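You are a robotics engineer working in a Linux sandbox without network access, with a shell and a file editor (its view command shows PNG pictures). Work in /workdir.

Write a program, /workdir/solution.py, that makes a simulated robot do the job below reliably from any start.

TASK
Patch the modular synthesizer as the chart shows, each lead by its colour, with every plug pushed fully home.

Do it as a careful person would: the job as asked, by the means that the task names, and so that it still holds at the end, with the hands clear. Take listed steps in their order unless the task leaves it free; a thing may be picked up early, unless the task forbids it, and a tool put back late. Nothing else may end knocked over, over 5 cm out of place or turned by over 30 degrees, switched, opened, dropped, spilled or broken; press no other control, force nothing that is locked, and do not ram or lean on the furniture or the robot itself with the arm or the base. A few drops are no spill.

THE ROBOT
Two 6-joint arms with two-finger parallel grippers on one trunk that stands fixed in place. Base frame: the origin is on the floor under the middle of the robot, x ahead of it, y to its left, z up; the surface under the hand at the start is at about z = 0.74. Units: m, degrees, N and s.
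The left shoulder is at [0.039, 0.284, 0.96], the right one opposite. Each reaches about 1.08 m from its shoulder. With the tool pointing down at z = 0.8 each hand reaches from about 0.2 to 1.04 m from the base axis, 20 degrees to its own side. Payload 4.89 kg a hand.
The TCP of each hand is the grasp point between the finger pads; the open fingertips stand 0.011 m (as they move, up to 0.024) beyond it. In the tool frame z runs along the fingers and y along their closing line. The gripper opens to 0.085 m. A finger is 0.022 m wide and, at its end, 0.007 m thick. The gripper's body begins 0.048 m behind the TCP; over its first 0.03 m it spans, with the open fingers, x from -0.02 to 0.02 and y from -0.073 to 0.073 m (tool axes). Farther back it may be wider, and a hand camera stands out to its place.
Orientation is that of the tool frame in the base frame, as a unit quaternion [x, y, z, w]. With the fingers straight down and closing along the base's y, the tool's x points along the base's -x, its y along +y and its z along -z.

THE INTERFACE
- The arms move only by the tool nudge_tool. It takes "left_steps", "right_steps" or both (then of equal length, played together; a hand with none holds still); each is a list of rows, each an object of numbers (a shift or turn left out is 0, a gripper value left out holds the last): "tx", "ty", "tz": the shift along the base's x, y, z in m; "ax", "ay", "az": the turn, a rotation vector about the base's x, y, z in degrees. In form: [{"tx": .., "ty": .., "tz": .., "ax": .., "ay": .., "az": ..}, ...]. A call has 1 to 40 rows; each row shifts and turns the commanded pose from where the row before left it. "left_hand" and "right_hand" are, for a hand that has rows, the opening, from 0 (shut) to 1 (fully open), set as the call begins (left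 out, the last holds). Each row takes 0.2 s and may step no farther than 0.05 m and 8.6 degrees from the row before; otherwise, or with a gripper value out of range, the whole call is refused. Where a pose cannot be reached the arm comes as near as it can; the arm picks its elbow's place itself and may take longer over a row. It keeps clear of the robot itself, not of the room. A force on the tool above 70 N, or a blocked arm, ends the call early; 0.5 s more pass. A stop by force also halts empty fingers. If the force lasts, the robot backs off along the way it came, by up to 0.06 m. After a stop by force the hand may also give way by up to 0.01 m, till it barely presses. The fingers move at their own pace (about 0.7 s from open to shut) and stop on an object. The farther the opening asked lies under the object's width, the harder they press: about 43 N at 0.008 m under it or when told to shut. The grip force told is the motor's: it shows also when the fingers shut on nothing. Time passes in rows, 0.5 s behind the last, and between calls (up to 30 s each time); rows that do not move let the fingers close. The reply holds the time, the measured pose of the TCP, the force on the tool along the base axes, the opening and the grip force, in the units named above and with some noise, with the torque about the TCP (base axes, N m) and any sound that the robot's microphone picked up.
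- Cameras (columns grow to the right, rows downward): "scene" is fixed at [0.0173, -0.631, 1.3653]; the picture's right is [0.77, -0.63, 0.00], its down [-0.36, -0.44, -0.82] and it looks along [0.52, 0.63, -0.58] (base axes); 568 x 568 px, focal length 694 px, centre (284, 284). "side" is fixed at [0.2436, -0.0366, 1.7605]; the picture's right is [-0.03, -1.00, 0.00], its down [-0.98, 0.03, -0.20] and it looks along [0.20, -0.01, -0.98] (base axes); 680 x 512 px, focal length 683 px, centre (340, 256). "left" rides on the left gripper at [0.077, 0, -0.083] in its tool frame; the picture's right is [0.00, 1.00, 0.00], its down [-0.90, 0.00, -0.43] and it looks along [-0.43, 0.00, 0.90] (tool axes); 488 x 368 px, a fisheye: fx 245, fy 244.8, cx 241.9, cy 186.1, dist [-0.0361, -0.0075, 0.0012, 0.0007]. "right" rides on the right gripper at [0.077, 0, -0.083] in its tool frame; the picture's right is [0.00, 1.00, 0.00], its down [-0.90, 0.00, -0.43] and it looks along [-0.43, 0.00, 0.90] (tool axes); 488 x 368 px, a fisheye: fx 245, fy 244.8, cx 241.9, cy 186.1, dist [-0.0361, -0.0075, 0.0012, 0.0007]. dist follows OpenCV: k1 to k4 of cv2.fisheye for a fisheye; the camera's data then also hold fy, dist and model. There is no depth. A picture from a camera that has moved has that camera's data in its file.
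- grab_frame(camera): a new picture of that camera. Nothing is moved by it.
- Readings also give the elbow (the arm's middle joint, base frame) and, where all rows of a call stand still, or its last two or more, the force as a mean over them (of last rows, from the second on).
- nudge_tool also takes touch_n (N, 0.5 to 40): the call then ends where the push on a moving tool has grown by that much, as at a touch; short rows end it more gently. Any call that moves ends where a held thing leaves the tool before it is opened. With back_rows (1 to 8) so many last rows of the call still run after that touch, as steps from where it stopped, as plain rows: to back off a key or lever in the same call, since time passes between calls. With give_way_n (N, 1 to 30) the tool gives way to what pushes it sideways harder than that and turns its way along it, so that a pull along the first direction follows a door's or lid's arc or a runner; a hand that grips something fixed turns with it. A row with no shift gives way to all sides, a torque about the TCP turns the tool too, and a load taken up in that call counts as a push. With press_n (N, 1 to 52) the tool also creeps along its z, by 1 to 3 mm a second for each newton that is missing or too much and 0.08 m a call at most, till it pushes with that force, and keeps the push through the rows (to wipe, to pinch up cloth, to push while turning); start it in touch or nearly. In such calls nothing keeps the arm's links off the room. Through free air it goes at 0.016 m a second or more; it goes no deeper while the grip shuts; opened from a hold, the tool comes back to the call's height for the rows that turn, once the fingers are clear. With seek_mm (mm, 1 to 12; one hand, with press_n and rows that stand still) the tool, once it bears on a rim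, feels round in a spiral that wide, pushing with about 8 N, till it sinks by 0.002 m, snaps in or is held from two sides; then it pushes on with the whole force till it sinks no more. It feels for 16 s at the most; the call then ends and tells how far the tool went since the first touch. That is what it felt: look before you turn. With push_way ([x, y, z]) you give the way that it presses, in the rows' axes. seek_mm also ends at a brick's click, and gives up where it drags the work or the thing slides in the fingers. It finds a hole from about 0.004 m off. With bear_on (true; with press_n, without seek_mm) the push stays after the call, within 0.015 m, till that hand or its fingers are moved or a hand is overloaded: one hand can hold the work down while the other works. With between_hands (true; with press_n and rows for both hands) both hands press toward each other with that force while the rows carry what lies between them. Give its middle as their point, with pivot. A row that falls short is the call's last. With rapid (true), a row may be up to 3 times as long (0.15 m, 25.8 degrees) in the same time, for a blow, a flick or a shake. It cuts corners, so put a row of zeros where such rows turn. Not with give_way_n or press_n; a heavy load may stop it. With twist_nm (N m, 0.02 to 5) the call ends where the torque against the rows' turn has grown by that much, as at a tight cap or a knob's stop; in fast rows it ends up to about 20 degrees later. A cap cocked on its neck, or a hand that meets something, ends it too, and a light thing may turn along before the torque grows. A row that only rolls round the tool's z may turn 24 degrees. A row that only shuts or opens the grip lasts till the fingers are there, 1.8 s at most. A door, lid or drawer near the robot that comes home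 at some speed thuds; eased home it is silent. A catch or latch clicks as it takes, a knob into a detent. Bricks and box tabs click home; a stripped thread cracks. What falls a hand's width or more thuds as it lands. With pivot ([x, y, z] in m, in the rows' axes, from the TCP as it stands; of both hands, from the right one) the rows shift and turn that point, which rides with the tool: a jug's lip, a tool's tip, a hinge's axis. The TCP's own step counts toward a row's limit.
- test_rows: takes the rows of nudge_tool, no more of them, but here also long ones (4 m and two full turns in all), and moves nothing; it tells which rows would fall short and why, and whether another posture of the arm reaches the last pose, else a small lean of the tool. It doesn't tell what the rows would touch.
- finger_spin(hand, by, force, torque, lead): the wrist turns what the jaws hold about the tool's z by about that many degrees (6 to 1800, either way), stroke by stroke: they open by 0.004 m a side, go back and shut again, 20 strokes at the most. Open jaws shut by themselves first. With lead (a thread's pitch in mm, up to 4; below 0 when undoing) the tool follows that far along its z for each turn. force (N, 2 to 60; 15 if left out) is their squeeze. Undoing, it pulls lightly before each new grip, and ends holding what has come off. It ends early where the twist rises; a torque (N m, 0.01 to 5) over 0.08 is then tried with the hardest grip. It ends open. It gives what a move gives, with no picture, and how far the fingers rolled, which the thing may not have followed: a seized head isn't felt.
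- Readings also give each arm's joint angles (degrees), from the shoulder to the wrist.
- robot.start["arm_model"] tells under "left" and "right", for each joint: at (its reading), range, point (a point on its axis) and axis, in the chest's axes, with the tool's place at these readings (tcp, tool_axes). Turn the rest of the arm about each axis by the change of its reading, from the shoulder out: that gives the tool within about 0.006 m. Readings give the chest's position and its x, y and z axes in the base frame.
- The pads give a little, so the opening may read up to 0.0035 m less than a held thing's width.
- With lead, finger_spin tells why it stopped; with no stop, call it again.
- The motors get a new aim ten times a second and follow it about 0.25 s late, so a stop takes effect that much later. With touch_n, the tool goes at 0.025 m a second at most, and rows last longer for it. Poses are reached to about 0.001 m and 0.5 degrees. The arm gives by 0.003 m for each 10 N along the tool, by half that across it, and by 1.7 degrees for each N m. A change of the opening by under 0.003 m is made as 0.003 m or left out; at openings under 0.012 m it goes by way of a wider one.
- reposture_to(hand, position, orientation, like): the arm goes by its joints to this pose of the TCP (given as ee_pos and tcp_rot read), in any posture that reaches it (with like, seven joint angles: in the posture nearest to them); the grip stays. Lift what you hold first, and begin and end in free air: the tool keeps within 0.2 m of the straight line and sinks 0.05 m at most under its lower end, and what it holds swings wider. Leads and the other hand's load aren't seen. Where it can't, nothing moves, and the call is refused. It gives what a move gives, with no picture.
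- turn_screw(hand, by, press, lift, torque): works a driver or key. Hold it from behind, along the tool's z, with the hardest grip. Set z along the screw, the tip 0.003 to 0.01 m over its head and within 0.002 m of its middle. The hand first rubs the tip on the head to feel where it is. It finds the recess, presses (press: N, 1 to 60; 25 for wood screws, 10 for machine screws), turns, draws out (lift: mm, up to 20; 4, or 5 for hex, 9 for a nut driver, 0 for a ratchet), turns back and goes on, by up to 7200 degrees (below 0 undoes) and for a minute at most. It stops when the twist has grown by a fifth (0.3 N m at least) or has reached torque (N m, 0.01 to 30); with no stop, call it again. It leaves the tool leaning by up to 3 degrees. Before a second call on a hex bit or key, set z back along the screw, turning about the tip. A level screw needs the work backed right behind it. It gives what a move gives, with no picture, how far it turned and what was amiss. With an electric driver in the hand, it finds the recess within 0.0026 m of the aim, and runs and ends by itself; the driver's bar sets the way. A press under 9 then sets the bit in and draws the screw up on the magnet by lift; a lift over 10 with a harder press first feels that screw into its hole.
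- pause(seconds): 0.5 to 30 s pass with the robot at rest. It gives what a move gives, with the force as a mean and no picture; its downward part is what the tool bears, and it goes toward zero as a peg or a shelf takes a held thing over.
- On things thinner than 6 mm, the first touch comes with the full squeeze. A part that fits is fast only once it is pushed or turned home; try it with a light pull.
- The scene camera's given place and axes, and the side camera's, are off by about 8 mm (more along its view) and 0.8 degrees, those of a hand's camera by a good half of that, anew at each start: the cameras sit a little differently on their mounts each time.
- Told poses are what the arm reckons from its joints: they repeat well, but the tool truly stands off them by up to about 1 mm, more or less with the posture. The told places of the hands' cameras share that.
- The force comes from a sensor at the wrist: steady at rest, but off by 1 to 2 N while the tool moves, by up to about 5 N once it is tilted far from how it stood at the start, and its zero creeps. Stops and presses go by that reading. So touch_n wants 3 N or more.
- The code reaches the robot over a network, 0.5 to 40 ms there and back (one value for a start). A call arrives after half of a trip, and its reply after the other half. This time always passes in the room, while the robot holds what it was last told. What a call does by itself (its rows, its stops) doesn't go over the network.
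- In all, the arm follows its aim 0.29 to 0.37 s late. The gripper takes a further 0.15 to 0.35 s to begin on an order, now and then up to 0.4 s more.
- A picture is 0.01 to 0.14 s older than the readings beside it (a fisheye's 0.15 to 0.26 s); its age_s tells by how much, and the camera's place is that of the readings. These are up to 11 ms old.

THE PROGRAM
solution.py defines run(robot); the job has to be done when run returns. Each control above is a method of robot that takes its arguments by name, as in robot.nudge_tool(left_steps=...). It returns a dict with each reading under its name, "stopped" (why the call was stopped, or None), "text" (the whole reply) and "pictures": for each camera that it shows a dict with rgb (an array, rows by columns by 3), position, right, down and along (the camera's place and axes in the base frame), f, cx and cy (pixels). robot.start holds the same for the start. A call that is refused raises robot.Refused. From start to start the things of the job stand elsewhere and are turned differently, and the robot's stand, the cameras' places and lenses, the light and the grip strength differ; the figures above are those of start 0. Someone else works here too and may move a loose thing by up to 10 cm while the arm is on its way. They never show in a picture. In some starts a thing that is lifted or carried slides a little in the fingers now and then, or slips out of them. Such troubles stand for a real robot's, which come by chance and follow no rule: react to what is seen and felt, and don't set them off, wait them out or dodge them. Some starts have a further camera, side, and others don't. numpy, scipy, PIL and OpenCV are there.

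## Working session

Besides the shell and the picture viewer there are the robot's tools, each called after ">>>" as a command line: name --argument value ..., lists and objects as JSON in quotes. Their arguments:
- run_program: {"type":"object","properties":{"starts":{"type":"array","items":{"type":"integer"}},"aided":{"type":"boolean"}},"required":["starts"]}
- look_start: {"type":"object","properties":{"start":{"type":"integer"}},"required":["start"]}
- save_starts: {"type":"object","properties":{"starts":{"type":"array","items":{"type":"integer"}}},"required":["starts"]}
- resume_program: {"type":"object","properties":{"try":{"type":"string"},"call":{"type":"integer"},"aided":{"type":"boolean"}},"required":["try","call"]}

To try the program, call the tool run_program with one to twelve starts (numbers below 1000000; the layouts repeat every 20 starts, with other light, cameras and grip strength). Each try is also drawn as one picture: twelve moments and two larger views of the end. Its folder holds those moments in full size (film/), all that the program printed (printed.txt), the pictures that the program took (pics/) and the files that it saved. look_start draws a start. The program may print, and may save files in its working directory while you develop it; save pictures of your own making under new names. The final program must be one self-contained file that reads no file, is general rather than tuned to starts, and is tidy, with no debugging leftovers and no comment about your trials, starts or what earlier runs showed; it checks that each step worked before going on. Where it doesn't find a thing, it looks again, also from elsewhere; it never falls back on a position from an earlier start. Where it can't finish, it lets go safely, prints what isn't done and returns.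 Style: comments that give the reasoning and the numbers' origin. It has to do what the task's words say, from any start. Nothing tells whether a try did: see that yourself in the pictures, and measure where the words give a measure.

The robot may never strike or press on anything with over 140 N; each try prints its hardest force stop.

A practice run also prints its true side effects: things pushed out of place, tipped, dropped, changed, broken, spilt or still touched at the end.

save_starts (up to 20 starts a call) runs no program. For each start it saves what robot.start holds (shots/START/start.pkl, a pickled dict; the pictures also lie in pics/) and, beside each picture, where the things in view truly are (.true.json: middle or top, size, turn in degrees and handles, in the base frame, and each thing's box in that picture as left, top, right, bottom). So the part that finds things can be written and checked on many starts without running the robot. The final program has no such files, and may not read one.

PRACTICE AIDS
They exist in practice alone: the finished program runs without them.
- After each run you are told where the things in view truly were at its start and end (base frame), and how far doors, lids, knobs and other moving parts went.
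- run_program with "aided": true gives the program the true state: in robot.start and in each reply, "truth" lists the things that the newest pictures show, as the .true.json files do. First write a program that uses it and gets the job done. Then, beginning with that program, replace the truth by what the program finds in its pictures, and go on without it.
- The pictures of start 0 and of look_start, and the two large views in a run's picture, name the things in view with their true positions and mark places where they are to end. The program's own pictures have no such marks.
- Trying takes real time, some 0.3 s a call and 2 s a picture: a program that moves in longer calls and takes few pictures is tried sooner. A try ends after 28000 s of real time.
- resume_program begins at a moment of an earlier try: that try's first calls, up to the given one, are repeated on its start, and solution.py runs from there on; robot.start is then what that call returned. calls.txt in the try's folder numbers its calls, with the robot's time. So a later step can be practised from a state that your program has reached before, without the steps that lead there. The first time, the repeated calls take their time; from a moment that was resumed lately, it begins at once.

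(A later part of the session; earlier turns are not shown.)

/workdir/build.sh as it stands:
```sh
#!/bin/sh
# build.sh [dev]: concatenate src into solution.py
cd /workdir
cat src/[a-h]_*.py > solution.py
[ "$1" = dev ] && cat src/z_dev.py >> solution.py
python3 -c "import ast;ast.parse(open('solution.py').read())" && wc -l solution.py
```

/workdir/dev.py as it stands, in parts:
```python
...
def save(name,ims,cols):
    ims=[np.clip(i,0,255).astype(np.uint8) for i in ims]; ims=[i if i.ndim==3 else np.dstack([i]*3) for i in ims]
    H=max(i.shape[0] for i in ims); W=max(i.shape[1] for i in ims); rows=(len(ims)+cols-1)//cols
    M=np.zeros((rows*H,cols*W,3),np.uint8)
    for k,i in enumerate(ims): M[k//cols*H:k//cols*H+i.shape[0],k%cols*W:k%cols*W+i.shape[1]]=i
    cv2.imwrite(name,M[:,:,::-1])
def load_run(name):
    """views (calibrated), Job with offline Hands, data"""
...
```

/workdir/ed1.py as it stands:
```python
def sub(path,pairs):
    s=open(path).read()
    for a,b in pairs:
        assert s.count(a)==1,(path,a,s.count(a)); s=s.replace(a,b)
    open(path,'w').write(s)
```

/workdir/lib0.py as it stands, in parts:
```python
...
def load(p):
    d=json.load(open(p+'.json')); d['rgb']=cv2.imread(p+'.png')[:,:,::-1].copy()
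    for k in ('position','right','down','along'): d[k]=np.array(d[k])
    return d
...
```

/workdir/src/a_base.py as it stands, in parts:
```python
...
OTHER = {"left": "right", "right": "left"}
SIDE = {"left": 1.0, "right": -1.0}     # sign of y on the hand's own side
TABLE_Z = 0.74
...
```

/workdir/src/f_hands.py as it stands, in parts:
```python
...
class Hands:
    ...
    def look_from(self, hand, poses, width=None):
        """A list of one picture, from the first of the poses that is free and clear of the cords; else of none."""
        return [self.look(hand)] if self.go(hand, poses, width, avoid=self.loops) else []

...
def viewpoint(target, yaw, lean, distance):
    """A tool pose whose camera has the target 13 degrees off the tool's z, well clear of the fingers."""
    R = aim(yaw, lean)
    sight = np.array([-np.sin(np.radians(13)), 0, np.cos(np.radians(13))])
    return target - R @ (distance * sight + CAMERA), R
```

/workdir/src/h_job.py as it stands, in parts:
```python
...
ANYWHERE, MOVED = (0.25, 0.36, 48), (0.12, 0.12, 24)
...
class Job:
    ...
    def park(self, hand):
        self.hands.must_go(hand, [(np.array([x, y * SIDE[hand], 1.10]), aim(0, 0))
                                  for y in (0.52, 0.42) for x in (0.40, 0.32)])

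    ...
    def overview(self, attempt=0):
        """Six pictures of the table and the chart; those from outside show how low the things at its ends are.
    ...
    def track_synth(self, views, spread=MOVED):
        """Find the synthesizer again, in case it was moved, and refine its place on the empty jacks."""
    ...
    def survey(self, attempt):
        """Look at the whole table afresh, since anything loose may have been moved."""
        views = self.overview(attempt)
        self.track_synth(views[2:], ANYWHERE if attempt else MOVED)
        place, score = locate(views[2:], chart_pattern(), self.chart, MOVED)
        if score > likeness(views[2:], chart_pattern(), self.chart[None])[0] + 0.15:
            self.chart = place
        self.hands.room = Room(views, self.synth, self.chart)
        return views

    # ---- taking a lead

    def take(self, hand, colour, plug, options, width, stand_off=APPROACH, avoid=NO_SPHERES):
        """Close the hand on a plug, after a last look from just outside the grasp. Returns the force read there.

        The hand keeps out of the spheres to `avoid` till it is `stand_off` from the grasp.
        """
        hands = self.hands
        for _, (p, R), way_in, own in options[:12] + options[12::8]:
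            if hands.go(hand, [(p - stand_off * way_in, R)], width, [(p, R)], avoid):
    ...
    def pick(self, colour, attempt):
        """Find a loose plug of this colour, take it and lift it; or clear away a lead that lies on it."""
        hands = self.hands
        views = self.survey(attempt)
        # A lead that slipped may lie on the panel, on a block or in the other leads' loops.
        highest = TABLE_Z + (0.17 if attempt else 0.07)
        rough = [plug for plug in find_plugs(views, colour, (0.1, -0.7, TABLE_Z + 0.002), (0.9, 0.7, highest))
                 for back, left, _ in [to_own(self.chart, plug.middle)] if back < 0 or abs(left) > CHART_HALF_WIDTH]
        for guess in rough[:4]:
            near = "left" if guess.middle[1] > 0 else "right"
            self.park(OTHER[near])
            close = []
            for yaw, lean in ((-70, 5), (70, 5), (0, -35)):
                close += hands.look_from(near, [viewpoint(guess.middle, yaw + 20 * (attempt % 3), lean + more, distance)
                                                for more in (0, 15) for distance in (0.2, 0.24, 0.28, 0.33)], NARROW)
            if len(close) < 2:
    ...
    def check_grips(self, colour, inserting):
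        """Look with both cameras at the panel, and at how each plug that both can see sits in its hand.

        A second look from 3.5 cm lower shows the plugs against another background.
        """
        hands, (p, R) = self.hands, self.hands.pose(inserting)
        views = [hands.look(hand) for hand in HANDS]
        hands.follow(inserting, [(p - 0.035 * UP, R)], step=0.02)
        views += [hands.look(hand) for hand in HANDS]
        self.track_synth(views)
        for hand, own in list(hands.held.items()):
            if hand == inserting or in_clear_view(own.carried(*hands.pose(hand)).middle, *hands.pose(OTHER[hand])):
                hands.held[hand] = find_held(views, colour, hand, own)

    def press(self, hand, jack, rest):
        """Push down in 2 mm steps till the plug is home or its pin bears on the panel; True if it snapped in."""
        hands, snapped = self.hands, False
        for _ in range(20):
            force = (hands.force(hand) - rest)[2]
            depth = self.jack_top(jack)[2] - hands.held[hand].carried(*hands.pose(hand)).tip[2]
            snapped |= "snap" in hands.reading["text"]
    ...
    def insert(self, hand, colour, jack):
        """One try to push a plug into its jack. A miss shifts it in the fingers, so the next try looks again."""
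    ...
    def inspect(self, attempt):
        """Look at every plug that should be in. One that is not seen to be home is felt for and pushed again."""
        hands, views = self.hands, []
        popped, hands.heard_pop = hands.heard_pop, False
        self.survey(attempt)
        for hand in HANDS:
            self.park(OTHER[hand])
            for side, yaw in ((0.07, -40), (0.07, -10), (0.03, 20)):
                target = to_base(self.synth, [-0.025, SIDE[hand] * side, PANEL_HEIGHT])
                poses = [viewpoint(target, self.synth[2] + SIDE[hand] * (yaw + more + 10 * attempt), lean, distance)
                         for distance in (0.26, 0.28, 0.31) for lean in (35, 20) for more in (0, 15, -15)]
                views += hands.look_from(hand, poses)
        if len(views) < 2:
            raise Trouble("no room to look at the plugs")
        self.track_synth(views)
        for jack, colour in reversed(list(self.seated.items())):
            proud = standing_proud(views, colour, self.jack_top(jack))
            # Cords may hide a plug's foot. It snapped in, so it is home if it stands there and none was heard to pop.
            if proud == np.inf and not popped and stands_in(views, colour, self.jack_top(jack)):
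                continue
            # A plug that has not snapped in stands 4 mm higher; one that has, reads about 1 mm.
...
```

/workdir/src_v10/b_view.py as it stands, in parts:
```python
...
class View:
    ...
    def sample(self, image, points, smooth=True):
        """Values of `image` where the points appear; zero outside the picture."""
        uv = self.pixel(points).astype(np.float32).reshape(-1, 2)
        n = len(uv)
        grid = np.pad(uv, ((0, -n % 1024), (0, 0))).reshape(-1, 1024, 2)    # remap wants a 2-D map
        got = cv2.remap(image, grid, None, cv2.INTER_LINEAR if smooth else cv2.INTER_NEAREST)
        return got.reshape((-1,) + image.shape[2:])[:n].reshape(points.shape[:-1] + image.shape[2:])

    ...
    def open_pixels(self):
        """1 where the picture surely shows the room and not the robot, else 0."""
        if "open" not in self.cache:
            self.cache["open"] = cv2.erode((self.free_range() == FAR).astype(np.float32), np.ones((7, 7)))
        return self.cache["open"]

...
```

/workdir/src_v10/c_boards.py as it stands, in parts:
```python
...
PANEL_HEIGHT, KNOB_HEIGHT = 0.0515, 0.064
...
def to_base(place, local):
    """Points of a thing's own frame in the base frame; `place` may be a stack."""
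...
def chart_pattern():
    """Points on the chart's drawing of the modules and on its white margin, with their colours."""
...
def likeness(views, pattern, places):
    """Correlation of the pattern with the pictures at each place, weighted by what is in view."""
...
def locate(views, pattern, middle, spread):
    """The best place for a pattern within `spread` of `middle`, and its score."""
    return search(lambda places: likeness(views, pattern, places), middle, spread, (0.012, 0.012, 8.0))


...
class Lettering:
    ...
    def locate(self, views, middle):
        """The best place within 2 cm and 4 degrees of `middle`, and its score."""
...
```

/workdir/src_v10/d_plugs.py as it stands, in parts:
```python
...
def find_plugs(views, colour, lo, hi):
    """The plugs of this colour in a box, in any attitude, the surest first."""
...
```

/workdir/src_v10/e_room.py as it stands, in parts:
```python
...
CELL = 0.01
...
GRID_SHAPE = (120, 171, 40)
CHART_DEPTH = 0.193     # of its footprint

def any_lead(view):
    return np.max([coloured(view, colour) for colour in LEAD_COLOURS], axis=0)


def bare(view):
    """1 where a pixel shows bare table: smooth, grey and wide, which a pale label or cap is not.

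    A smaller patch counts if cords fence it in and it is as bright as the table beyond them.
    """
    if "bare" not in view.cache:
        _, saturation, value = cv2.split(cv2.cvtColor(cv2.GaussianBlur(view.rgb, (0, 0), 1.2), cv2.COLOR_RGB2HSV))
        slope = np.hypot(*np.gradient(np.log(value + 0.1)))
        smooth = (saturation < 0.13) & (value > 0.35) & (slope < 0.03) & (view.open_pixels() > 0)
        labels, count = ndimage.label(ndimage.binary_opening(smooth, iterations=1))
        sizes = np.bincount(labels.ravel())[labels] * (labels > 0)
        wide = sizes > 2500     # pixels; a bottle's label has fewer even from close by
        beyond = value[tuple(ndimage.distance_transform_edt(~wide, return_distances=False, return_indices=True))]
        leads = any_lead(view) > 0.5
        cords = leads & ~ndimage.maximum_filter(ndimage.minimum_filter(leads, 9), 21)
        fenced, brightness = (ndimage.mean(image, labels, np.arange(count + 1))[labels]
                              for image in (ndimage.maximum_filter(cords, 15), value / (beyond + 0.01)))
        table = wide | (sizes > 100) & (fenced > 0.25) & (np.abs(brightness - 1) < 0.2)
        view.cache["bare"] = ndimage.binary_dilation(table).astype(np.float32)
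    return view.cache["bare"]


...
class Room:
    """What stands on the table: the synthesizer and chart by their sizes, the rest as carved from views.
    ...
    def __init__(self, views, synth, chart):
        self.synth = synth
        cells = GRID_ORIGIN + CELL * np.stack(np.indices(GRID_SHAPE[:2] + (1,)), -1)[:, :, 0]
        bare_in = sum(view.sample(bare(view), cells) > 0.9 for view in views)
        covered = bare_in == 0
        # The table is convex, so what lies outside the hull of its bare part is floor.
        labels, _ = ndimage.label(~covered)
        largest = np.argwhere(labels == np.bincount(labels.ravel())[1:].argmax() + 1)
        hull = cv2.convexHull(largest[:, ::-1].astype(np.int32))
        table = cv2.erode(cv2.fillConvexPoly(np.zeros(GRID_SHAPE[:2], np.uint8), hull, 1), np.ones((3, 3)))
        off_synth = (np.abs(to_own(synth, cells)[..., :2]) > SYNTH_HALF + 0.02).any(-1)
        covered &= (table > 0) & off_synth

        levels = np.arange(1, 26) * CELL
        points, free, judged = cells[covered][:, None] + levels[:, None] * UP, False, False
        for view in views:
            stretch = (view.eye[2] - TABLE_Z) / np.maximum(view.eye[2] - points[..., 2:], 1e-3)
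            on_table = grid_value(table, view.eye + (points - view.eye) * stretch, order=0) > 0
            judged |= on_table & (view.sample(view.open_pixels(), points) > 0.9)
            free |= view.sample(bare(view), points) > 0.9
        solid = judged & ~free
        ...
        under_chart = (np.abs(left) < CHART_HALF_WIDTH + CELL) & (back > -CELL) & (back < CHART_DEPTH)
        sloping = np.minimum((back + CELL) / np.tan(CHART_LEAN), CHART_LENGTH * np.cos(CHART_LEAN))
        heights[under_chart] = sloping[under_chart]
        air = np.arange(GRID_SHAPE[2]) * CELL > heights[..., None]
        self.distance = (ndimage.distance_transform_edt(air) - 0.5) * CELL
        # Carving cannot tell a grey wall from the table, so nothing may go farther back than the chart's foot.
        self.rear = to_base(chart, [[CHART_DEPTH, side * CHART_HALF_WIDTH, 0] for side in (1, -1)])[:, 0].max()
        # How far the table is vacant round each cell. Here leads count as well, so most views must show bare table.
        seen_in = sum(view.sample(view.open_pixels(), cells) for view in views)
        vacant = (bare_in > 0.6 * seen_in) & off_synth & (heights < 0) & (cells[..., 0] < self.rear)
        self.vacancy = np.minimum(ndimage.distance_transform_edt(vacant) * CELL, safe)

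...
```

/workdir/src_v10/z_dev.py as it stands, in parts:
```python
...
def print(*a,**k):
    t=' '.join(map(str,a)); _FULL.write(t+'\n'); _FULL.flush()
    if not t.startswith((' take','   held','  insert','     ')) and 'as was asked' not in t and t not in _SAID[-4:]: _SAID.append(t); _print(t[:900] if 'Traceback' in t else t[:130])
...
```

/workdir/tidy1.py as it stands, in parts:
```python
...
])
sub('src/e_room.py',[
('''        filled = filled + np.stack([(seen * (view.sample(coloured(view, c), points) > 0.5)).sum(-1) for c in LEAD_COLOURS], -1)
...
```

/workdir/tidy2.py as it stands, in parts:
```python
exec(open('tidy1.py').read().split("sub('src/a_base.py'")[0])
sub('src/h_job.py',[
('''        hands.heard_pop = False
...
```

View /workdir/v/a.png

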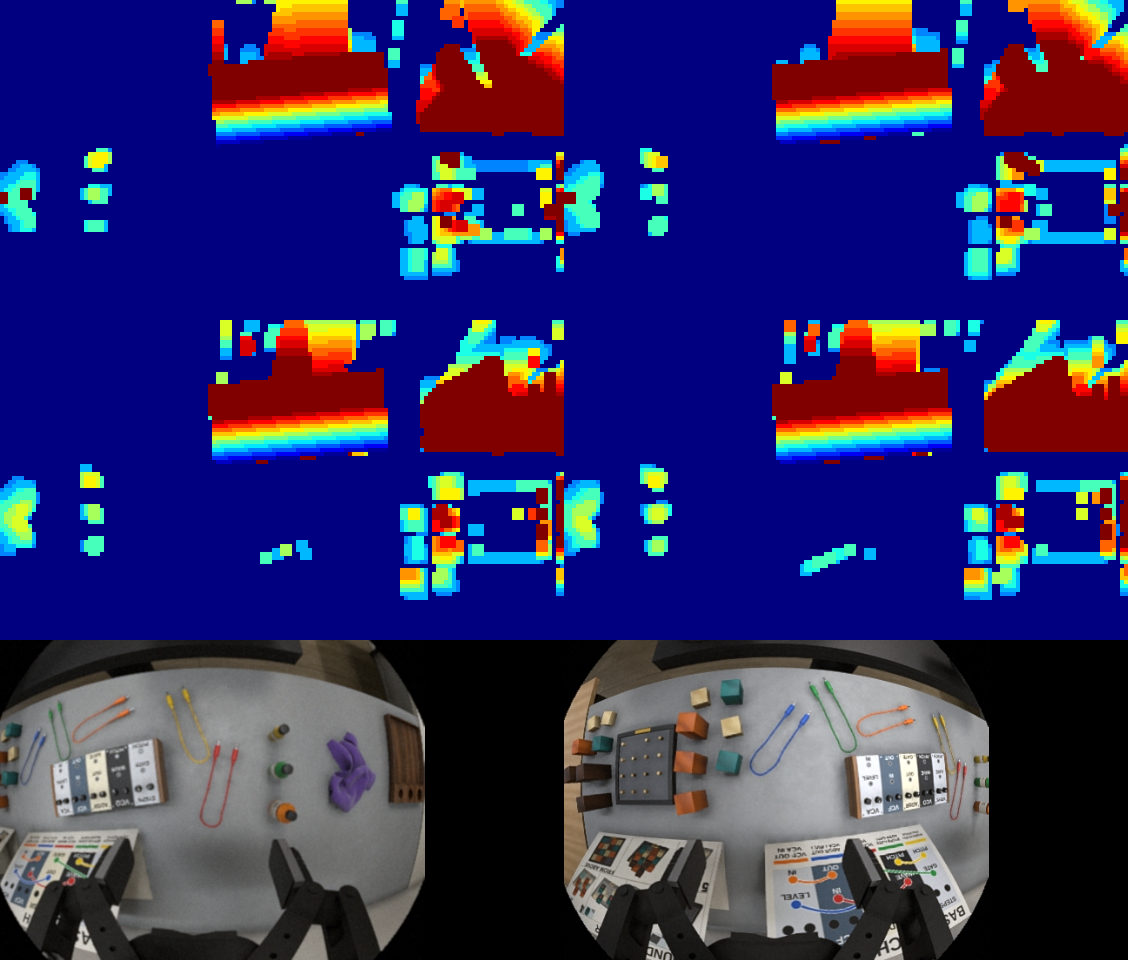

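```bash
cd /workdir
python3 - <<'E'
import sys; sys.path.insert(0,'/workdir')
from ed1 import sub
sub('src/e_room.py',[("""def bare(view):
""","""def cord_pixels(view):
    \"\"\"Where a picture has a lead's colour in a line, not on a block or bottle, which is 9 pixels wide or more.\"\"\"
    if "cords" not in view.cache:
        leads = any_lead(view) > 0.5
        view.cache["cords"] = leads & ~ndimage.maximum_filter(ndimage.minimum_filter(leads, 9), 21)
    return view.cache["cords"]


def bare(view):
"""),("""        leads = any_lead(view) > 0.5
        cords = leads & ~ndimage.maximum_filter(ndimage.minimum_filter(leads, 9), 21)
        fenced, brightness = (ndimage.mean(image, labels, np.arange(count + 1))[labels]
                              for image in (ndimage.maximum_filter(cords, 15), value / (beyond + 0.01)))
""","""        fenced, brightness = (ndimage.mean(image, labels, np.arange(count + 1))[labels]
                              for image in (ndimage.maximum_filter(cord_pixels(view), 15), value / (beyond + 0.01)))
"""),("""        covered = bare_in == 0
""","""        seen_in = sum(view.sample(view.open_pixels(), cells) for view in views)
        covered = bare_in == 0
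"""),("""        covered &= (table > 0) & off_synth
""","""        # Nothing stands where most views show a cord; views along the cord would raise a wall on it.
        cord_in = sum(view.sample(ndimage.maximum_filter(cord_pixels(view), 7).astype(np.float32), cells)
                      for view in views)
        covered &= (table > 0) & off_synth & (cord_in < CORD_SHARE * seen_in + 0.01)
"""),("""        seen_in = sum(view.sample(view.open_pixels(), cells) for view in views)
        vacant""","""        vacant"""),("CHART_DEPTH = 0.193 ","CORD_SHARE = 0.6\nCHART_DEPTH = 0.193 ")])
E
cat > t20.py <<'E'
from dev import *
import sys
def surveys(vs,raw):
    out=[]
    for k in range(len(raw)-5):
        g=raw[k]['grippers']['left'][0]
        if raw[k]['hand']=='left' and g[1]>0.55 and raw[k+1]['hand']=='right' and raw[k]['grippers']['left'][2]>0.08: out.append((k,round(g[1],2)))
    return out
res={}
for name in sys.argv[2:]:
    vs,job=load_run(name); d=pickle.load(open(f'runs/{name}/views.pkl','rb')); S=surveys(vs,d['log'])
    S=[S[1]]+[s for s in S[2:] if abs(s[1]-0.6)>0.02][:2]
    for k,y in S:
        V=vs[k:k+6]; snap=[s for n,s in d['snaps'] if n>=V[-1].call]; synth=snap[0]['job']['synth'] if snap else job.synth
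        hs=[]
        for share in (9,0.6):
            globals()['CORD_SHARE']=share; import dev; dev.CORD_SHARE=share
            hs.append((Room(V,synth,job.chart).distance<0).sum(-1)*CELL)
        res[name,k,y]=(hs,synth); print(name,k,y,'removed',int((hs[0]-hs[1]>0.02).sum()),flush=True)
pickle.dump(res,open(sys.argv[1],'wb'))
E
R=$(ls runs | grep "^04[5679]_"); N=$(echo $R | wc -w); (python3 t20.py v/r1.pkl $(echo $R | cut -d' ' -f1-14) > v/o1.txt &  python3 t20.py v/r2.pkl $(echo $R | cut -d' ' -f15-$N) > v/o2.txt; wait); cat v/o1.txt v/o2.txt | sed 's/_start/ /;s/removed//' | paste - - - -
```

```text
045 3000 18 0.6  193	045 3021 18 0.6  329	045 3042 18 0.6  283	045 3063 18 0.6  279
045 3084 18 0.6  213	045 3105 18 0.6  272	045 3126 18 0.6  242	045 3147 18 0.6  271
045 3168 12 0.64  240	045 3168 139 0.64  252	045 3189 18 0.6  549	046 4002 18 0.6  287
046 4002 49 0.64  270	046 4007 18 0.6  450	046 4007 126 0.64  374	046 4013 18 0.6  367
046 4013 35 0.64  295	046 4013 159 0.64  279	046 4015 18 0.6  347	046 4018 18 0.6  433
046 4018 192 0.64  216	046 4024 18 0.6  230	046 4024 60 0.64  207	046 4024 145 0.64  191
047 5001 18 0.6  171	047 5001 28 0.64  236	047 5008 18 0.6  233	047 5008 46 0.64  216
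047 5008 85 0.64  226	047 5010 18 0.6  353	047 5010 102 0.64  291	047 5019 18 0.6  434
047 5019 44 0.64  368	047 5019 128 0.64  329	049 5001 18 0.6  190	049 5001 28 0.64  272
049 5001 60 0.64  210	049 5006 18 0.6  361	049 5006 121 0.64  405	049 5013 18 0.6  356
049 5013 98 0.64  373	049 5019 18 0.6  464	049 5019 127 0.64  338	049 5019 151 0.64  364
```

```bash
cd /workdir; cat > t21.py <<'E'
from dev import *
import sys
res={**pickle.load(open('v/r1.pkl','rb')),**pickle.load(open('v/r2.pkl','rb'))}
ims=[]
for (name,k,y),(hs,synth) in list(res.items())[int(sys.argv[1]):int(sys.argv[2])]:
    a,b=hs; im=np.zeros(a.shape+(3,)); im[b>0.01]=(np.clip(60+b[b>0.01]*1000,0,255))[:,None]; im[(a-b>0.02)]=(255,0,0); im[(a-b>0.02)&(b>0.01)]=(255,200,0)
    im=cv2.resize(im[::-1,::-1][38:100,15:156].astype(np.uint8),None,fx=2.2,fy=2.2,interpolation=cv2.INTER_NEAREST); cv2.putText(im,f'{name[9:]} {k}',(4,130),0,0.4,(0,255,0),1); ims.append(np.pad(im,((0,3),(0,3),(0,0)),constant_values=120))
save('v/a.png',ims,4)
E
python3 t21.py 0 44
```

```text
(no output)
```

View /workdir/v/a.png

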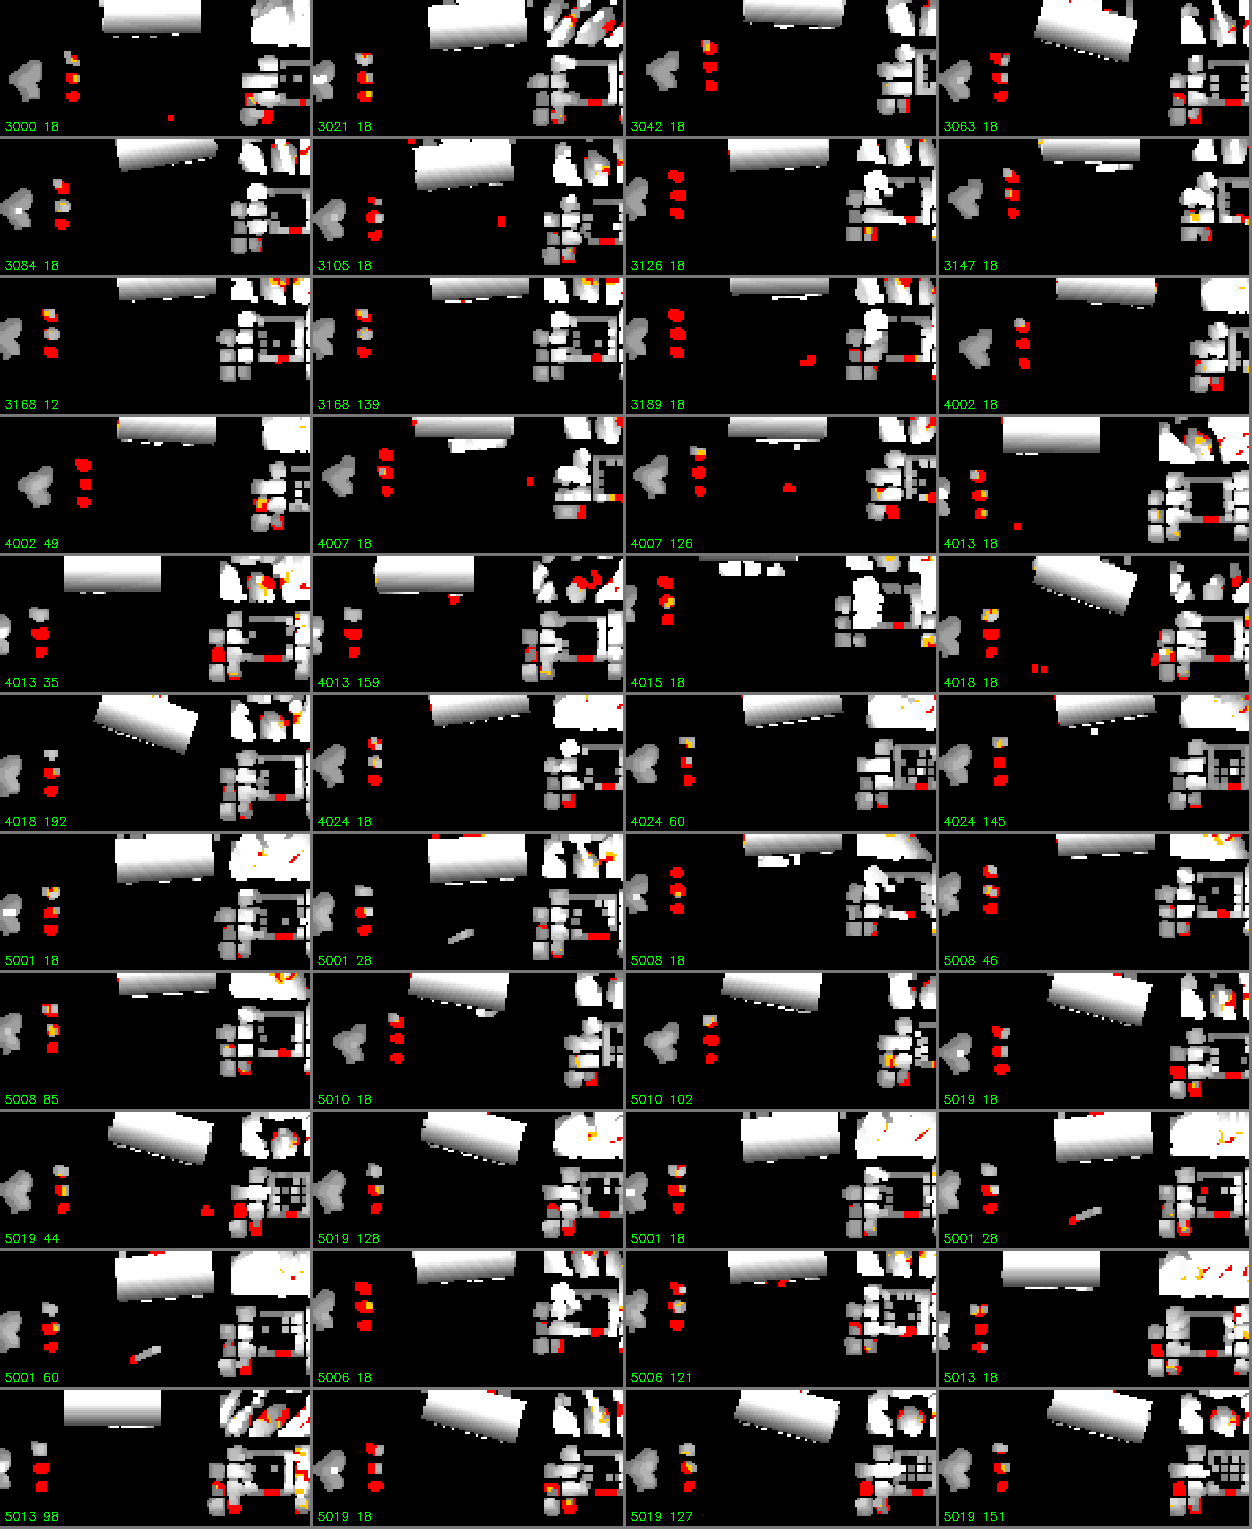

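```bash
cd /workdir; cp src_v10/e_room.py /tmp/e10.py; python3 - <<'E'
s=open('/workdir/v/sol_047.py').read(); e=open('/tmp/e10.py').read(); print(e in s)
E
cp src_v10/e_room.py src/e_room.py; sed -n 1,125p src/d_plugs.py
```

```text
True


# ---------------------------------------------------------------------- plugs

# Hue (degrees) and saturation of each lead once the table is made neutral, and how far the hue
# may stray: half the way to the next colour on the table (another lead, a teal block, a module).
LEAD_COLOURS = {"red": (2.0, 0.65, 10), "orange": (22.0, 0.76, 10), "yellow": (46.5, 0.76, 11),
                "green": (131.0, 0.52, 25), "blue": (223.5, 0.63, 12)}

PIN_LENGTH, PIN_RADIUS, BARREL_LENGTH, BARREL_RADIUS = 0.014, 0.00175, 0.024, 0.006
# The outline as (distance behind the barrel's face, radius): barrel, strain relief, start of the cord.
OUTLINE = np.array([(s, BARREL_RADIUS) for s in (0.002, 0.004, 0.008, 0.012, 0.017, 0.021)]
                   + [(0.029, 0.0038), (0.033, 0.0032), (0.038, 0.0022), (0.041, 0.0022)])


class Plug:
    """A plug by the middle of its barrel's face and the way from there to its cord."""

    def __init__(self, face, back, score=0.0):
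        self.face, self.back, self.score = face, back, score
        self.tip, self.middle = face - PIN_LENGTH * back, face + BARREL_LENGTH / 2 * back

    def carried(self, p, R):
        """This plug, given in a tool frame, in the base frame."""
        return Plug(p + R @ self.face, R @ self.back, self.score)


def coloured(view, colour):
    """For each pixel, the share of it that a lead of this colour covers."""
    if colour not in view.cache:
        hue, saturation, value = cv2.split(cv2.cvtColor(cv2.GaussianBlur(view.rgb, (0, 0), 0.5), cv2.COLOR_RGB2HSV))
        own_hue, own_saturation, stray = LEAD_COLOURS[colour]
        chroma = saturation * value * ramp(np.abs((hue - own_hue + 180) % 360 - 180) / stray, 1.2, 0.7)
        # Saturation tells a lead from duller things (the 0.1 mutes the grain in black parts);
        # the comparison with the nearby peak puts the edge halfway whatever lies behind it.
        strong = chroma / (value + 0.1) / (0.92 * own_saturation)
        edge = chroma / (cv2.dilate(chroma, np.ones((5, 5))) + 0.01)
        view.cache[colour] = np.minimum(np.minimum(strong, edge / 0.9), 1).astype(np.float32)
    return view.cache[colour]


def signed_distance(share, zoom):
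    """Distance in pixels to the half-share edge, positive inside, on a grid `zoom` times finer."""
    inside = (cv2.resize(share, None, fx=zoom, fy=zoom, interpolation=cv2.INTER_LINEAR) > 0.5).astype(np.uint8)
    inner, outer = (np.minimum(cv2.distanceTransform(m, cv2.DIST_L2, 5), 1000) for m in (inside, 1 - inside))
    return np.where(inside, inner - 0.5, 0.5 - outer) / zoom


def barrel_points(views, colour, lo, hi):
    """The likeliest points in a box to lie in a barrel: of the right thickness from all sides."""
    points = np.stack(np.meshgrid(*[np.arange(a, b, 0.004, np.float32) for a, b in zip(lo, hi)]), -1).reshape(-1, 3)
    hits = np.zeros(len(points))
    for view in views:
        hits += view.sample(coloured(view, colour), points) > 0.5
    points = points[hits >= 2]
    if not len(points):
        return []
    total, weight = 0.0, 0.5
    for view in views:
        depth = signed_distance(coloured(view, colour), 1).astype(np.float32)
        radius = BARREL_RADIUS * view.lens.focal[0] / np.linalg.norm(points - view.eye, axis=1)
        own, around = (view.sample(m, points) / radius for m in (depth, cv2.dilate(depth, np.ones((9, 9)))))
        seen = view.sees(points)
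        total = total + seen * ramp(own, 0.25, 0.75) * ramp(around, 1.8, 1.3)
        weight = weight + seen
    score, best = total / weight, []
    while len(best) < 10 and score.max() > 0.2:
        best.append(points[score.argmax()])
        score[np.linalg.norm(points - best[-1], axis=1) < 0.015] = 0
    return best


def picture_axes(view, face, back):
    """Across and along a plug as the camera sees it, and how far its face bulges out in that view."""
    sight = unit(face - view.eye)
    across = unit(np.cross(back, sight) + 1e-9)
    return across, np.cross(sight, across), BARREL_RADIUS * np.abs((back * sight).sum(-1, keepdims=True))


def plug_score(views, colour, face, back):
    """For stacks of poses: near 1 where all views show a blunt barrel, alone, with a thin tail."""
    parts = {"barrel": [(s, a) for s in (0.003, 0.009, 0.015, 0.021) for a in (-0.003, 0.003)],
             "tail": [(0.029, 0), (0.035, 0), (0.041, 0)],
             "beside": [(s, a) for s in (0.003, 0.012, 0.021) for a in (-0.0095, 0.0095)],
             "neck": [(0.039, -0.0045), (0.039, 0.0045)],
             "ahead": [(0, -0.003), (0, 0.003)]}
    s, a = np.concatenate(list(parts.values())).astype(np.float32).T[..., None]
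    part = np.repeat(list(parts), [len(spots) for spots in parts.values()])
    filled, count = 0.0, 0.0
    for view in views:
        across, along, bulge = (v[:, None] for v in picture_axes(view, face, back))
        points = face[:, None] + s * back[:, None] + a * across - (part == "ahead")[:, None] * (bulge + 0.004) * along
        share, seen = ramp(view.sample(coloured(view, colour), points), 0.2, 0.6), view.sees(points)
        filled, count = filled + share * seen, count + seen

    def share_of(name):
        return filled[:, part == name].sum(1) / (count[:, part == name].sum(1) + 0.1)

    # A bent cord may cover one side of the neck; only a thick thing covers both.
    neck = (filled / (count + 0.1))[:, part == "neck"].min(1)
    return (share_of("barrel") * (0.3 + 0.7 * share_of("tail"))
            * ramp(share_of("beside"), 0.6, 0) * (1 - neck) * (1 - 0.8 * share_of("ahead")))


def fit_plug(views, colour, plug):
    """Lay a plug's outline on the colour's edges in all views."""
    zoom, maps = 3, []
    for view in views:
        half = int(0.045 * view.lens.focal[0] / np.linalg.norm(plug.middle - view.eye))
        corner = np.round(view.pixel(plug.middle)) - half
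        crop = cv2.getRectSubPix(coloured(view, colour), (2 * half + 1,) * 2, tuple(map(float, corner + half)))
        maps.append((corner, signed_distance(crop, zoom)))
    sideways = np.linalg.svd(plug.back[None])[2][1:]
    arc = np.radians([50, 62, 118, 130])[:, None]       # the pin hides the middle of the face's rim

    def pose(x):
        return plug.face + 0.01 * x[:3], unit(plug.back + 0.3 * x[3:] @ sideways)

    def outline(view, face, back):
        across, along, bulge = picture_axes(view, face, back)
        sides = [face + OUTLINE[:, :1] * back + k * OUTLINE[:, 1:] * across for k in (-1, 1)]
        return np.concatenate(sides + [face + BARREL_RADIUS * np.cos(arc) * across - bulge * np.sin(arc) * along])

    def residuals(x, seen, tolerance):
        face, back = pose(x)
```

```bash
cd /workdir; sed -n 60,216p src/c_boards.py
```

```text
        for up in (0.087, 0.130, 0.190, 0.232):
            spots += [(on_chart(middle + side, up), colour) for side in (-0.031, 0.031)]
        for side in (-0.018, 0.018):
            spots.append((on_chart(middle + side, 0.213), (0.45, 0.45, 0.45)))      # a drawn knob
            spots += [(on_chart(middle + side, up), (1.6, 1.6, 1.6)) for up in (0.012, 0.072)]
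    return tuple(np.array(column) for column in zip(*spots))


def tones(rgb):
    """Brightness and warmth, in a form in which a change of light only adds a constant."""
    log = np.log(rgb + 0.1)
    return np.stack([log.mean(-1), 1.5 * (log[..., 0] - log[..., 2])], -1).astype(np.float32)


def likeness(views, pattern, places):
    """Correlation of the pattern with the pictures at each place, weighted by what is in view."""
    local, expected = pattern[0], tones(pattern[1])
    points = to_base(places.astype(np.float32), local)
    total, weight = 0.0, 0.3        # a glimpse of a corner must not score like a full view
    for view in views:
        if "tones" not in view.cache:
            view.cache["tones"] = np.dstack([tones(cv2.GaussianBlur(view.rgb, (0, 0), 1.0)), view.open_pixels()])
        seen = view.sample(view.cache["tones"], points)
        w = (seen[..., 2:] > 0.99).astype(np.float32)
        n = np.maximum(w.sum(1, keepdims=True), 1)
        a, b = (w * (t - (w * t).sum(1, keepdims=True) / n) for t in (seen[..., :2], expected))
        share = (n[:, 0, 0] / len(local)) ** 2
        total = total + share * (a * b).sum((1, 2)) / np.sqrt((a * a).sum((1, 2)) * (b * b).sum((1, 2)) + 1e-3)
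        weight = weight + share
    return total / weight


def locate(views, pattern, middle, spread):
    """The best place for a pattern within `spread` of `middle`, and its score."""
    return search(lambda places: likeness(views, pattern, places), middle, spread, (0.012, 0.012, 8.0))


def fine_contrast(view):
    """Letters and edges without the shading behind them, between -1 and 1; zero on the robot."""
    if "fine" not in view.cache:
        log = np.log(view.rgb.mean(-1) + 0.1)
        detail = cv2.GaussianBlur(log, (0, 0), 0.8) - cv2.GaussianBlur(log, (0, 0), 3.0)
        view.cache["fine"] = np.tanh(4 * detail) * view.open_pixels()
    return view.cache["fine"]


class Lettering:
    """The print on the bare panel, learnt from pictures. It still fixes the place when most jacks are filled."""

    def __init__(self, views, place):
        back, left = np.arange(-0.064, 0.012, 0.0015), np.arange(-0.138, 0.139, 0.0015)     # in front of the knobs
        spots = np.stack(np.meshgrid(back, left, PANEL_HEIGHT), -1).reshape(-1, 3)
        shades = np.mean([view.sample(fine_contrast(view), to_base(place, spots)) for view in views], axis=0)
        # Half the spots are the darkest and half the lightest, so that plain darkness matches nothing.
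        keep = np.argsort(shades)[np.r_[0:1200:3, -1200:0:3]]
        self.spots, self.shades = spots[keep], np.sign(shades[keep]).astype(np.float32)

    def locate(self, views, middle):
        """The best place within 2 cm and 4 degrees of `middle`, and its score."""
        def score(places):
            points = to_base(places.astype(np.float32), self.spots)
            matches = [view.sample(fine_contrast(view), points) @ self.shades for view in views]
            return np.mean(matches, axis=0) / len(self.shades)

        return search(score, middle, (0.02, 0.01, 4), (0.002, 0.002, 1.0))


RING_PIXEL = 0.00035


def ring_filters(radius=0.007, count=8):
    """An orthonormal set of zero-mean round patterns, and the disc that they cover."""
    n = int(radius / RING_PIXEL) + 1
    r = np.hypot(*np.mgrid[-n:n + 1, -n:n + 1]) * RING_PIXEL / radius
    window = np.sqrt(ramp(r, 1.0, 0.85))
    waves = np.linalg.qr(np.stack([(window * np.cos(np.pi * k * r)).ravel() for k in range(count)], 1))[0]
    return [(window * wave.reshape(r.shape)).astype(np.float32) for wave in waves.T], (window ** 2).astype(np.float32)


def find_rings(view, place, jacks, reach):
    """Pixels of these jacks' centres, sought within `reach` of where `place` puts them.

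    A jack's metal ring is lighter or darker than its module and may flash in the light, so
    what is sought is only roundness: the share of the contrast that round patterns explain.
    """
    filters, disc = ring_filters()
    rim, n = len(disc) // 2, int(reach / RING_PIXEL)
    offsets = np.stack(np.mgrid[-n - rim:n + rim + 1, -n - rim:n + rim + 1], -1) * RING_PIXEL
    offsets = np.pad(offsets, ((0, 0), (0, 0), (0, 1)))
    grey, maps = view.rgb.mean(-1), {}
    for jack in jacks:
        points = to_base(place, on_panel(jack) + offsets)
        if view.sample(view.open_pixels(), points[n:-n:4, n:-n:4]).min() < 0.5:
            continue
        patch = view.sample(grey, points)
        patch -= patch.mean()
        parts = [cv2.matchTemplate(patch, f, cv2.TM_CCORR) ** 2 for f in filters]
        contrast = cv2.matchTemplate(patch * patch, disc, cv2.TM_CCORR) - parts[0]
        maps[jack] = sum(parts[1:]) / (contrast + 0.001 * disc.sum())
    if not maps:
        return {}
    # All jacks are off by about the same shift; that keeps a printed "O" from passing for one.
    near = int(0.003 / RING_PIXEL)
    common = sum(ndimage.gaussian_filter(ndimage.maximum_filter(m, near), near / 2) for m in maps.values())
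    i0, j0 = np.unravel_index(common.argmax(), common.shape)
    around = np.hypot(*(np.indices(common.shape) - np.array([i0, j0])[:, None, None])) < 1.5 * near
    found = {}
    for jack, m in maps.items():
        i, j = np.unravel_index((m * around).argmax(), m.shape)
        if m[i, j] > 0.5 and 0 < i < 2 * n and 0 < j < 2 * n and m[i, j] == m[i - 1:i + 2, j - 1:j + 2].max():
            shift = [k - n + (a - c) / (2 * (a - 2 * b + c) - 1e-9)
                     for k, (a, b, c) in ((i, m[i - 1:i + 2, j]), (j, m[i, j - 1:j + 2]))]
            found[jack] = view.pixel(to_base(place, on_panel(jack) + np.append(shift, 0) * RING_PIXEL))
    return found


def fit_panel(views, place, jacks, reach, lenses=()):
    """Refine the synthesizer's place from its empty jacks' rings, and with it the given lenses' mounts.

    Returns the place and how many ring sightings agree with it.
    """
    sightings = [(view, rings) for view in views for rings in [find_rings(view, place, jacks, reach)] if rings]
    if not sightings:
        return place, 0
    local = [np.array([on_panel(jack) for jack in rings]) for _, rings in sightings]
    pixels = [np.array(list(rings.values())) for _, rings in sightings]
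    # Unknowns are in units of their expected size: the mounts are off by about 0.5 degrees and
    # 5 mm, and the arm's reckoning by about half a millimetre in each single picture.
    place_unit, mount_unit = reach * np.array([0.5, 0.5, 200]), np.repeat([0.008, 0.005], 3)
    arm_unit = np.repeat([0.0008, 0.0004], 3)

    def unpack(x):
        blocks = x[3:].reshape(-1, 6)
        return place + x[:3] * place_unit, blocks[:len(lenses)] * mount_unit, blocks[len(lenses):] * arm_unit

    def misses(x):
        where, mounts, wobbles = unpack(x)
        out = []
        for (view, _), points, uv, wobble in zip(sightings, local, pixels, wobbles):
            mount = mounts[lenses.index(view.lens)] if view.lens in lenses else view.lens.mount
            eye, axes = view.mounted(mount + wobble)
            out.append(view.lens.pixel((to_base(where, points) - eye) @ axes) - uv)
        return np.concatenate(out)

    def residuals(x):
        e = misses(x) / 0.2     # a ring's centre is found to about 0.2 pixels
        return np.concatenate([(e / (1 + (e * e).sum(1, keepdims=True) / 9) ** 0.25).ravel(), x])

    x = optimize.least_squares(residuals, np.zeros(3 + 6 * (len(lenses) + len(sightings))), max_nfev=25).x
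    where, mounts, wobbles = unpack(x)
    agree = int((np.linalg.norm(misses(x), axis=1) < 1.0).sum())
    for lens, mount in zip(lenses, mounts):
        lens.mount = mount
    for (view, _), wobble in zip(sightings, wobbles):
        view.wobble = wobble
        view.refresh()
    return where, agree
```

```bash
cd /workdir; echo pops; grep -c "pop" runs/04[345]_*/log.txt | grep -v ":0"; echo troubles; grep -h "lead:" runs/04[345]_*/log.txt | cut -c1-80 | sed 's/^[a-z]* lead//' | sort | uniq -c; python3 - <<'E'
import re,glob,numpy as np
E=[];S=[]
for f in sorted(glob.glob('/workdir/runs/04[3-9]_*/log.txt')):
    for l in open(f):
        m=re.match(r'   held v(\d+) (\w) \[(.*?)\] slant (-?\d+) lat (-?\d+) s ([\d.-]+)(?: err \[(.*?)\] tilt (\d+)/(\d+))?',l)
        if not m: continue
        S.append(int(m[4]))
        if m[7]:
            e=np.array(m[7].split(),float); E.append(np.hypot(e[0],e[1]))
            if np.hypot(e[0],e[1])>3 or abs(int(m[8])-int(m[9]))>7: print(f[14:28],l.strip()[:110])
        elif not 30<int(m[4])<58: print(f[14:28],l.strip()[:110])
print(len(E),np.percentile(E,[50,90,99]),len(S))
E
```

```text
pops
troubles
      2 : saw no green plug hanging
044_start2031/ held v133 l [ 9.1  0.2 26.9] slant 30 lat 1 s 0.68
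045_start3000/ held v53 r [ 9.5 -0.3 30.9] slant 60 lat 1 s 1.13
045_start3063/ held v54 r [10.9 -0.2 30.2] slant 64 lat -1 s 1.05
045_start3084/ held v127 l [ 8.9  0.  29.4] slant 30 lat 1 s 0.66
045_start3084/ held v131 l [ 6.9 -0.7 25.3] slant 30 lat -1 s 0.63
045_start3126/ held v113 r [13.4 -0.6 24.7] slant 86 lat 0 s 1.02
045_start3126/ held v121 l [12.7 -0.4 23.5] slant 77 lat -1 s 0.96
046_start4018/ held v117 l [11.7  0.1 32. ] slant 54 lat -1 s 0.81 err [ 3.5  0.  -0.7] tilt 1/8
047_start5008/ held v42 r [13.9 -0.2 25.9] slant 56 lat -1 s 1.05 err [-2.7 -3.1  1.2] tilt 11/2
047_start5008/ held v155 l [13.5  0.4 30. ] slant 42 lat -0 s 1.24 err [-0.4  0.7 -0.3] tilt 4/14
049_start5001/ held v184 r [13.9 -0.3 31.4] slant 68 lat 0 s 0.93 err [ 4.4  1.3 -0.6] tilt 13/2
049_start5001/ held v201 r [ 7.4 -0.4 33.5] slant 48 lat -0 s 0.83 err [3.4 1.1 0.1] tilt 3/2
049_start5001/ held v275 r [10.2 -0.4 31.7] slant 44 lat 0 s 0.90 err [ 3.6 -0.5 -1.2] tilt 2/0
348 [0.7        1.40676089 3.53896225] 690
```

```bash
cd /workdir; python3 - <<'E'
import sys; sys.path.insert(0,'/workdir')
from ed1 import sub
sub('src/h_job.py',[("""        \"\"\"Look at the whole table afresh, since anything loose may have been moved.\"\"\"
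        views = self.overview(attempt)
        self.track_synth(views[2:], ANYWHERE if attempt else MOVED)
        place, score = locate(views[2:], chart_pattern(), self.chart, MOVED)
        if score > likeness(views[2:], chart_pattern(), self.chart[None])[0] + 0.15:
""","""        \"\"\"Look at the whole table afresh, since anything loose may have been moved.

        Views from elsewhere come on top of the usual ones, since alone they carve the obstacles less well.
        \"\"\"
        views = self.overview(0) + (self.overview(attempt) if attempt % 3 else [])
        self.track_synth(views[-4:], ANYWHERE if attempt else MOVED)
        place, score = locate(views[-4:], chart_pattern(), self.chart, MOVED)
        if score > likeness(views[-4:], chart_pattern(), self.chart[None])[0] + 0.15:
"""),
("""        rough = [plug for plug in find_plugs(views, colour, (0.1, -0.7, TABLE_Z + 0.002), (0.9, 0.7, highest))
""","""        rough = [plug for plug in find_plugs(views[-6:], colour, (0.1, -0.7, TABLE_Z + 0.002), (0.9, 0.7, highest))
"""),
("""    # ---- taking a lead
""","""    def look_at_panel(self, hand, attempt=0):
        \"\"\"Up to three pictures of the hand's own half of the panel, from outside the cords' loops.\"\"\"
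        views = []
        for side, yaw in ((0.07, -40), (0.07, -10), (0.03, 20)):
            target = to_base(self.synth, [-0.025, SIDE[hand] * side, PANEL_HEIGHT])
            poses = [viewpoint(target, self.synth[2] + SIDE[hand] * (yaw + more + 10 * attempt), lean, distance)
                     for distance in (0.26, 0.28, 0.31) for lean in (35, 20) for more in (0, 15, -15)]
            views += self.hands.look_from(hand, poses)
        return views

    # ---- taking a lead
"""),
("""            for side, yaw in ((0.07, -40), (0.07, -10), (0.03, 20)):
                target = to_base(self.synth, [-0.025, SIDE[hand] * side, PANEL_HEIGHT])
                poses = [viewpoint(target, self.synth[2] + SIDE[hand] * (yaw + more + 10 * attempt), lean, distance)
                         for distance in (0.26, 0.28, 0.31) for lean in (35, 20) for more in (0, 15, -15)]
                views += hands.look_from(hand, poses)
""","""            views += self.look_at_panel(hand, attempt)
"""),
("""        self.track_synth(views)
        for hand, own in list(hands.held.items()):
""","""        try:
            self.track_synth(views)
        except Trouble:
            if OTHER[inserting] in hands.held:
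                raise
            # Some stances show little of the panel, but an empty hand can go and look at it.
            better = self.look_at_panel(OTHER[inserting])
            self.park(OTHER[inserting])
            self.track_synth(better or views)
        for hand, own in list(hands.held.items()):
""")])
E
cat > t12.py <<'E'
from dev import *
ims=[]
for name,a,b in (('049_start5001',18,28),('047_start5001',18,28),('046_start4013',18,35),('046_start4002',18,49)):
    vs,job=load_run(name); d=pickle.load(open(f'runs/{name}/views.pkl','rb')); synth=d['snaps'][1][1]['job']['synth']
    for V in (vs[a:a+6],vs[b:b+6],vs[a:a+6]+vs[b:b+6]):
        h=(Room(V,synth,job.chart).distance<0).sum(-1)*CELL
        im=cv2.applyColorMap(np.clip(h*1200,0,255).astype(np.uint8),cv2.COLORMAP_JET)[::-1,::-1,::-1][40:100,15:156]; ims.append(np.pad(cv2.resize(im,None,fx=2.8,fy=2.8,interpolation=cv2.INTER_NEAREST),((0,3),(0,3),(0,0))))
save('v/a.png',ims,3)
E
python3 t12.py
```

```text
(no output)
```

View /workdir/v/a.png

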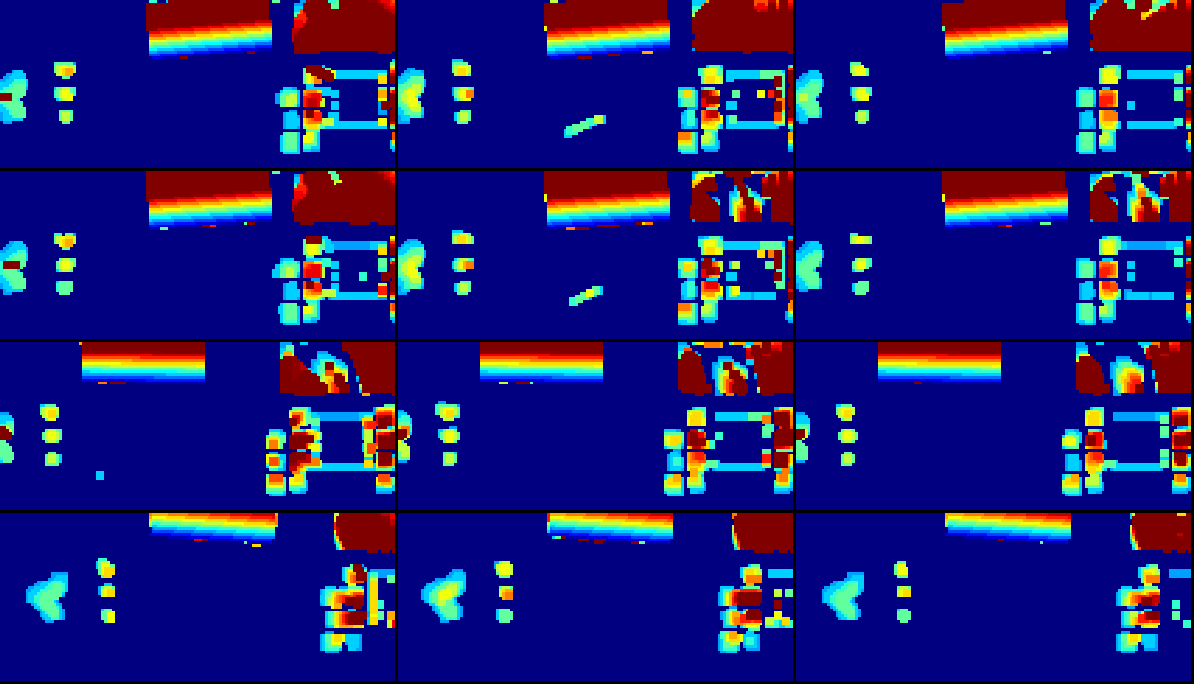

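```bash
cd /workdir; ./build.sh dev; cat x3.py >> solution.py
```

```text
2010 solution.py
```

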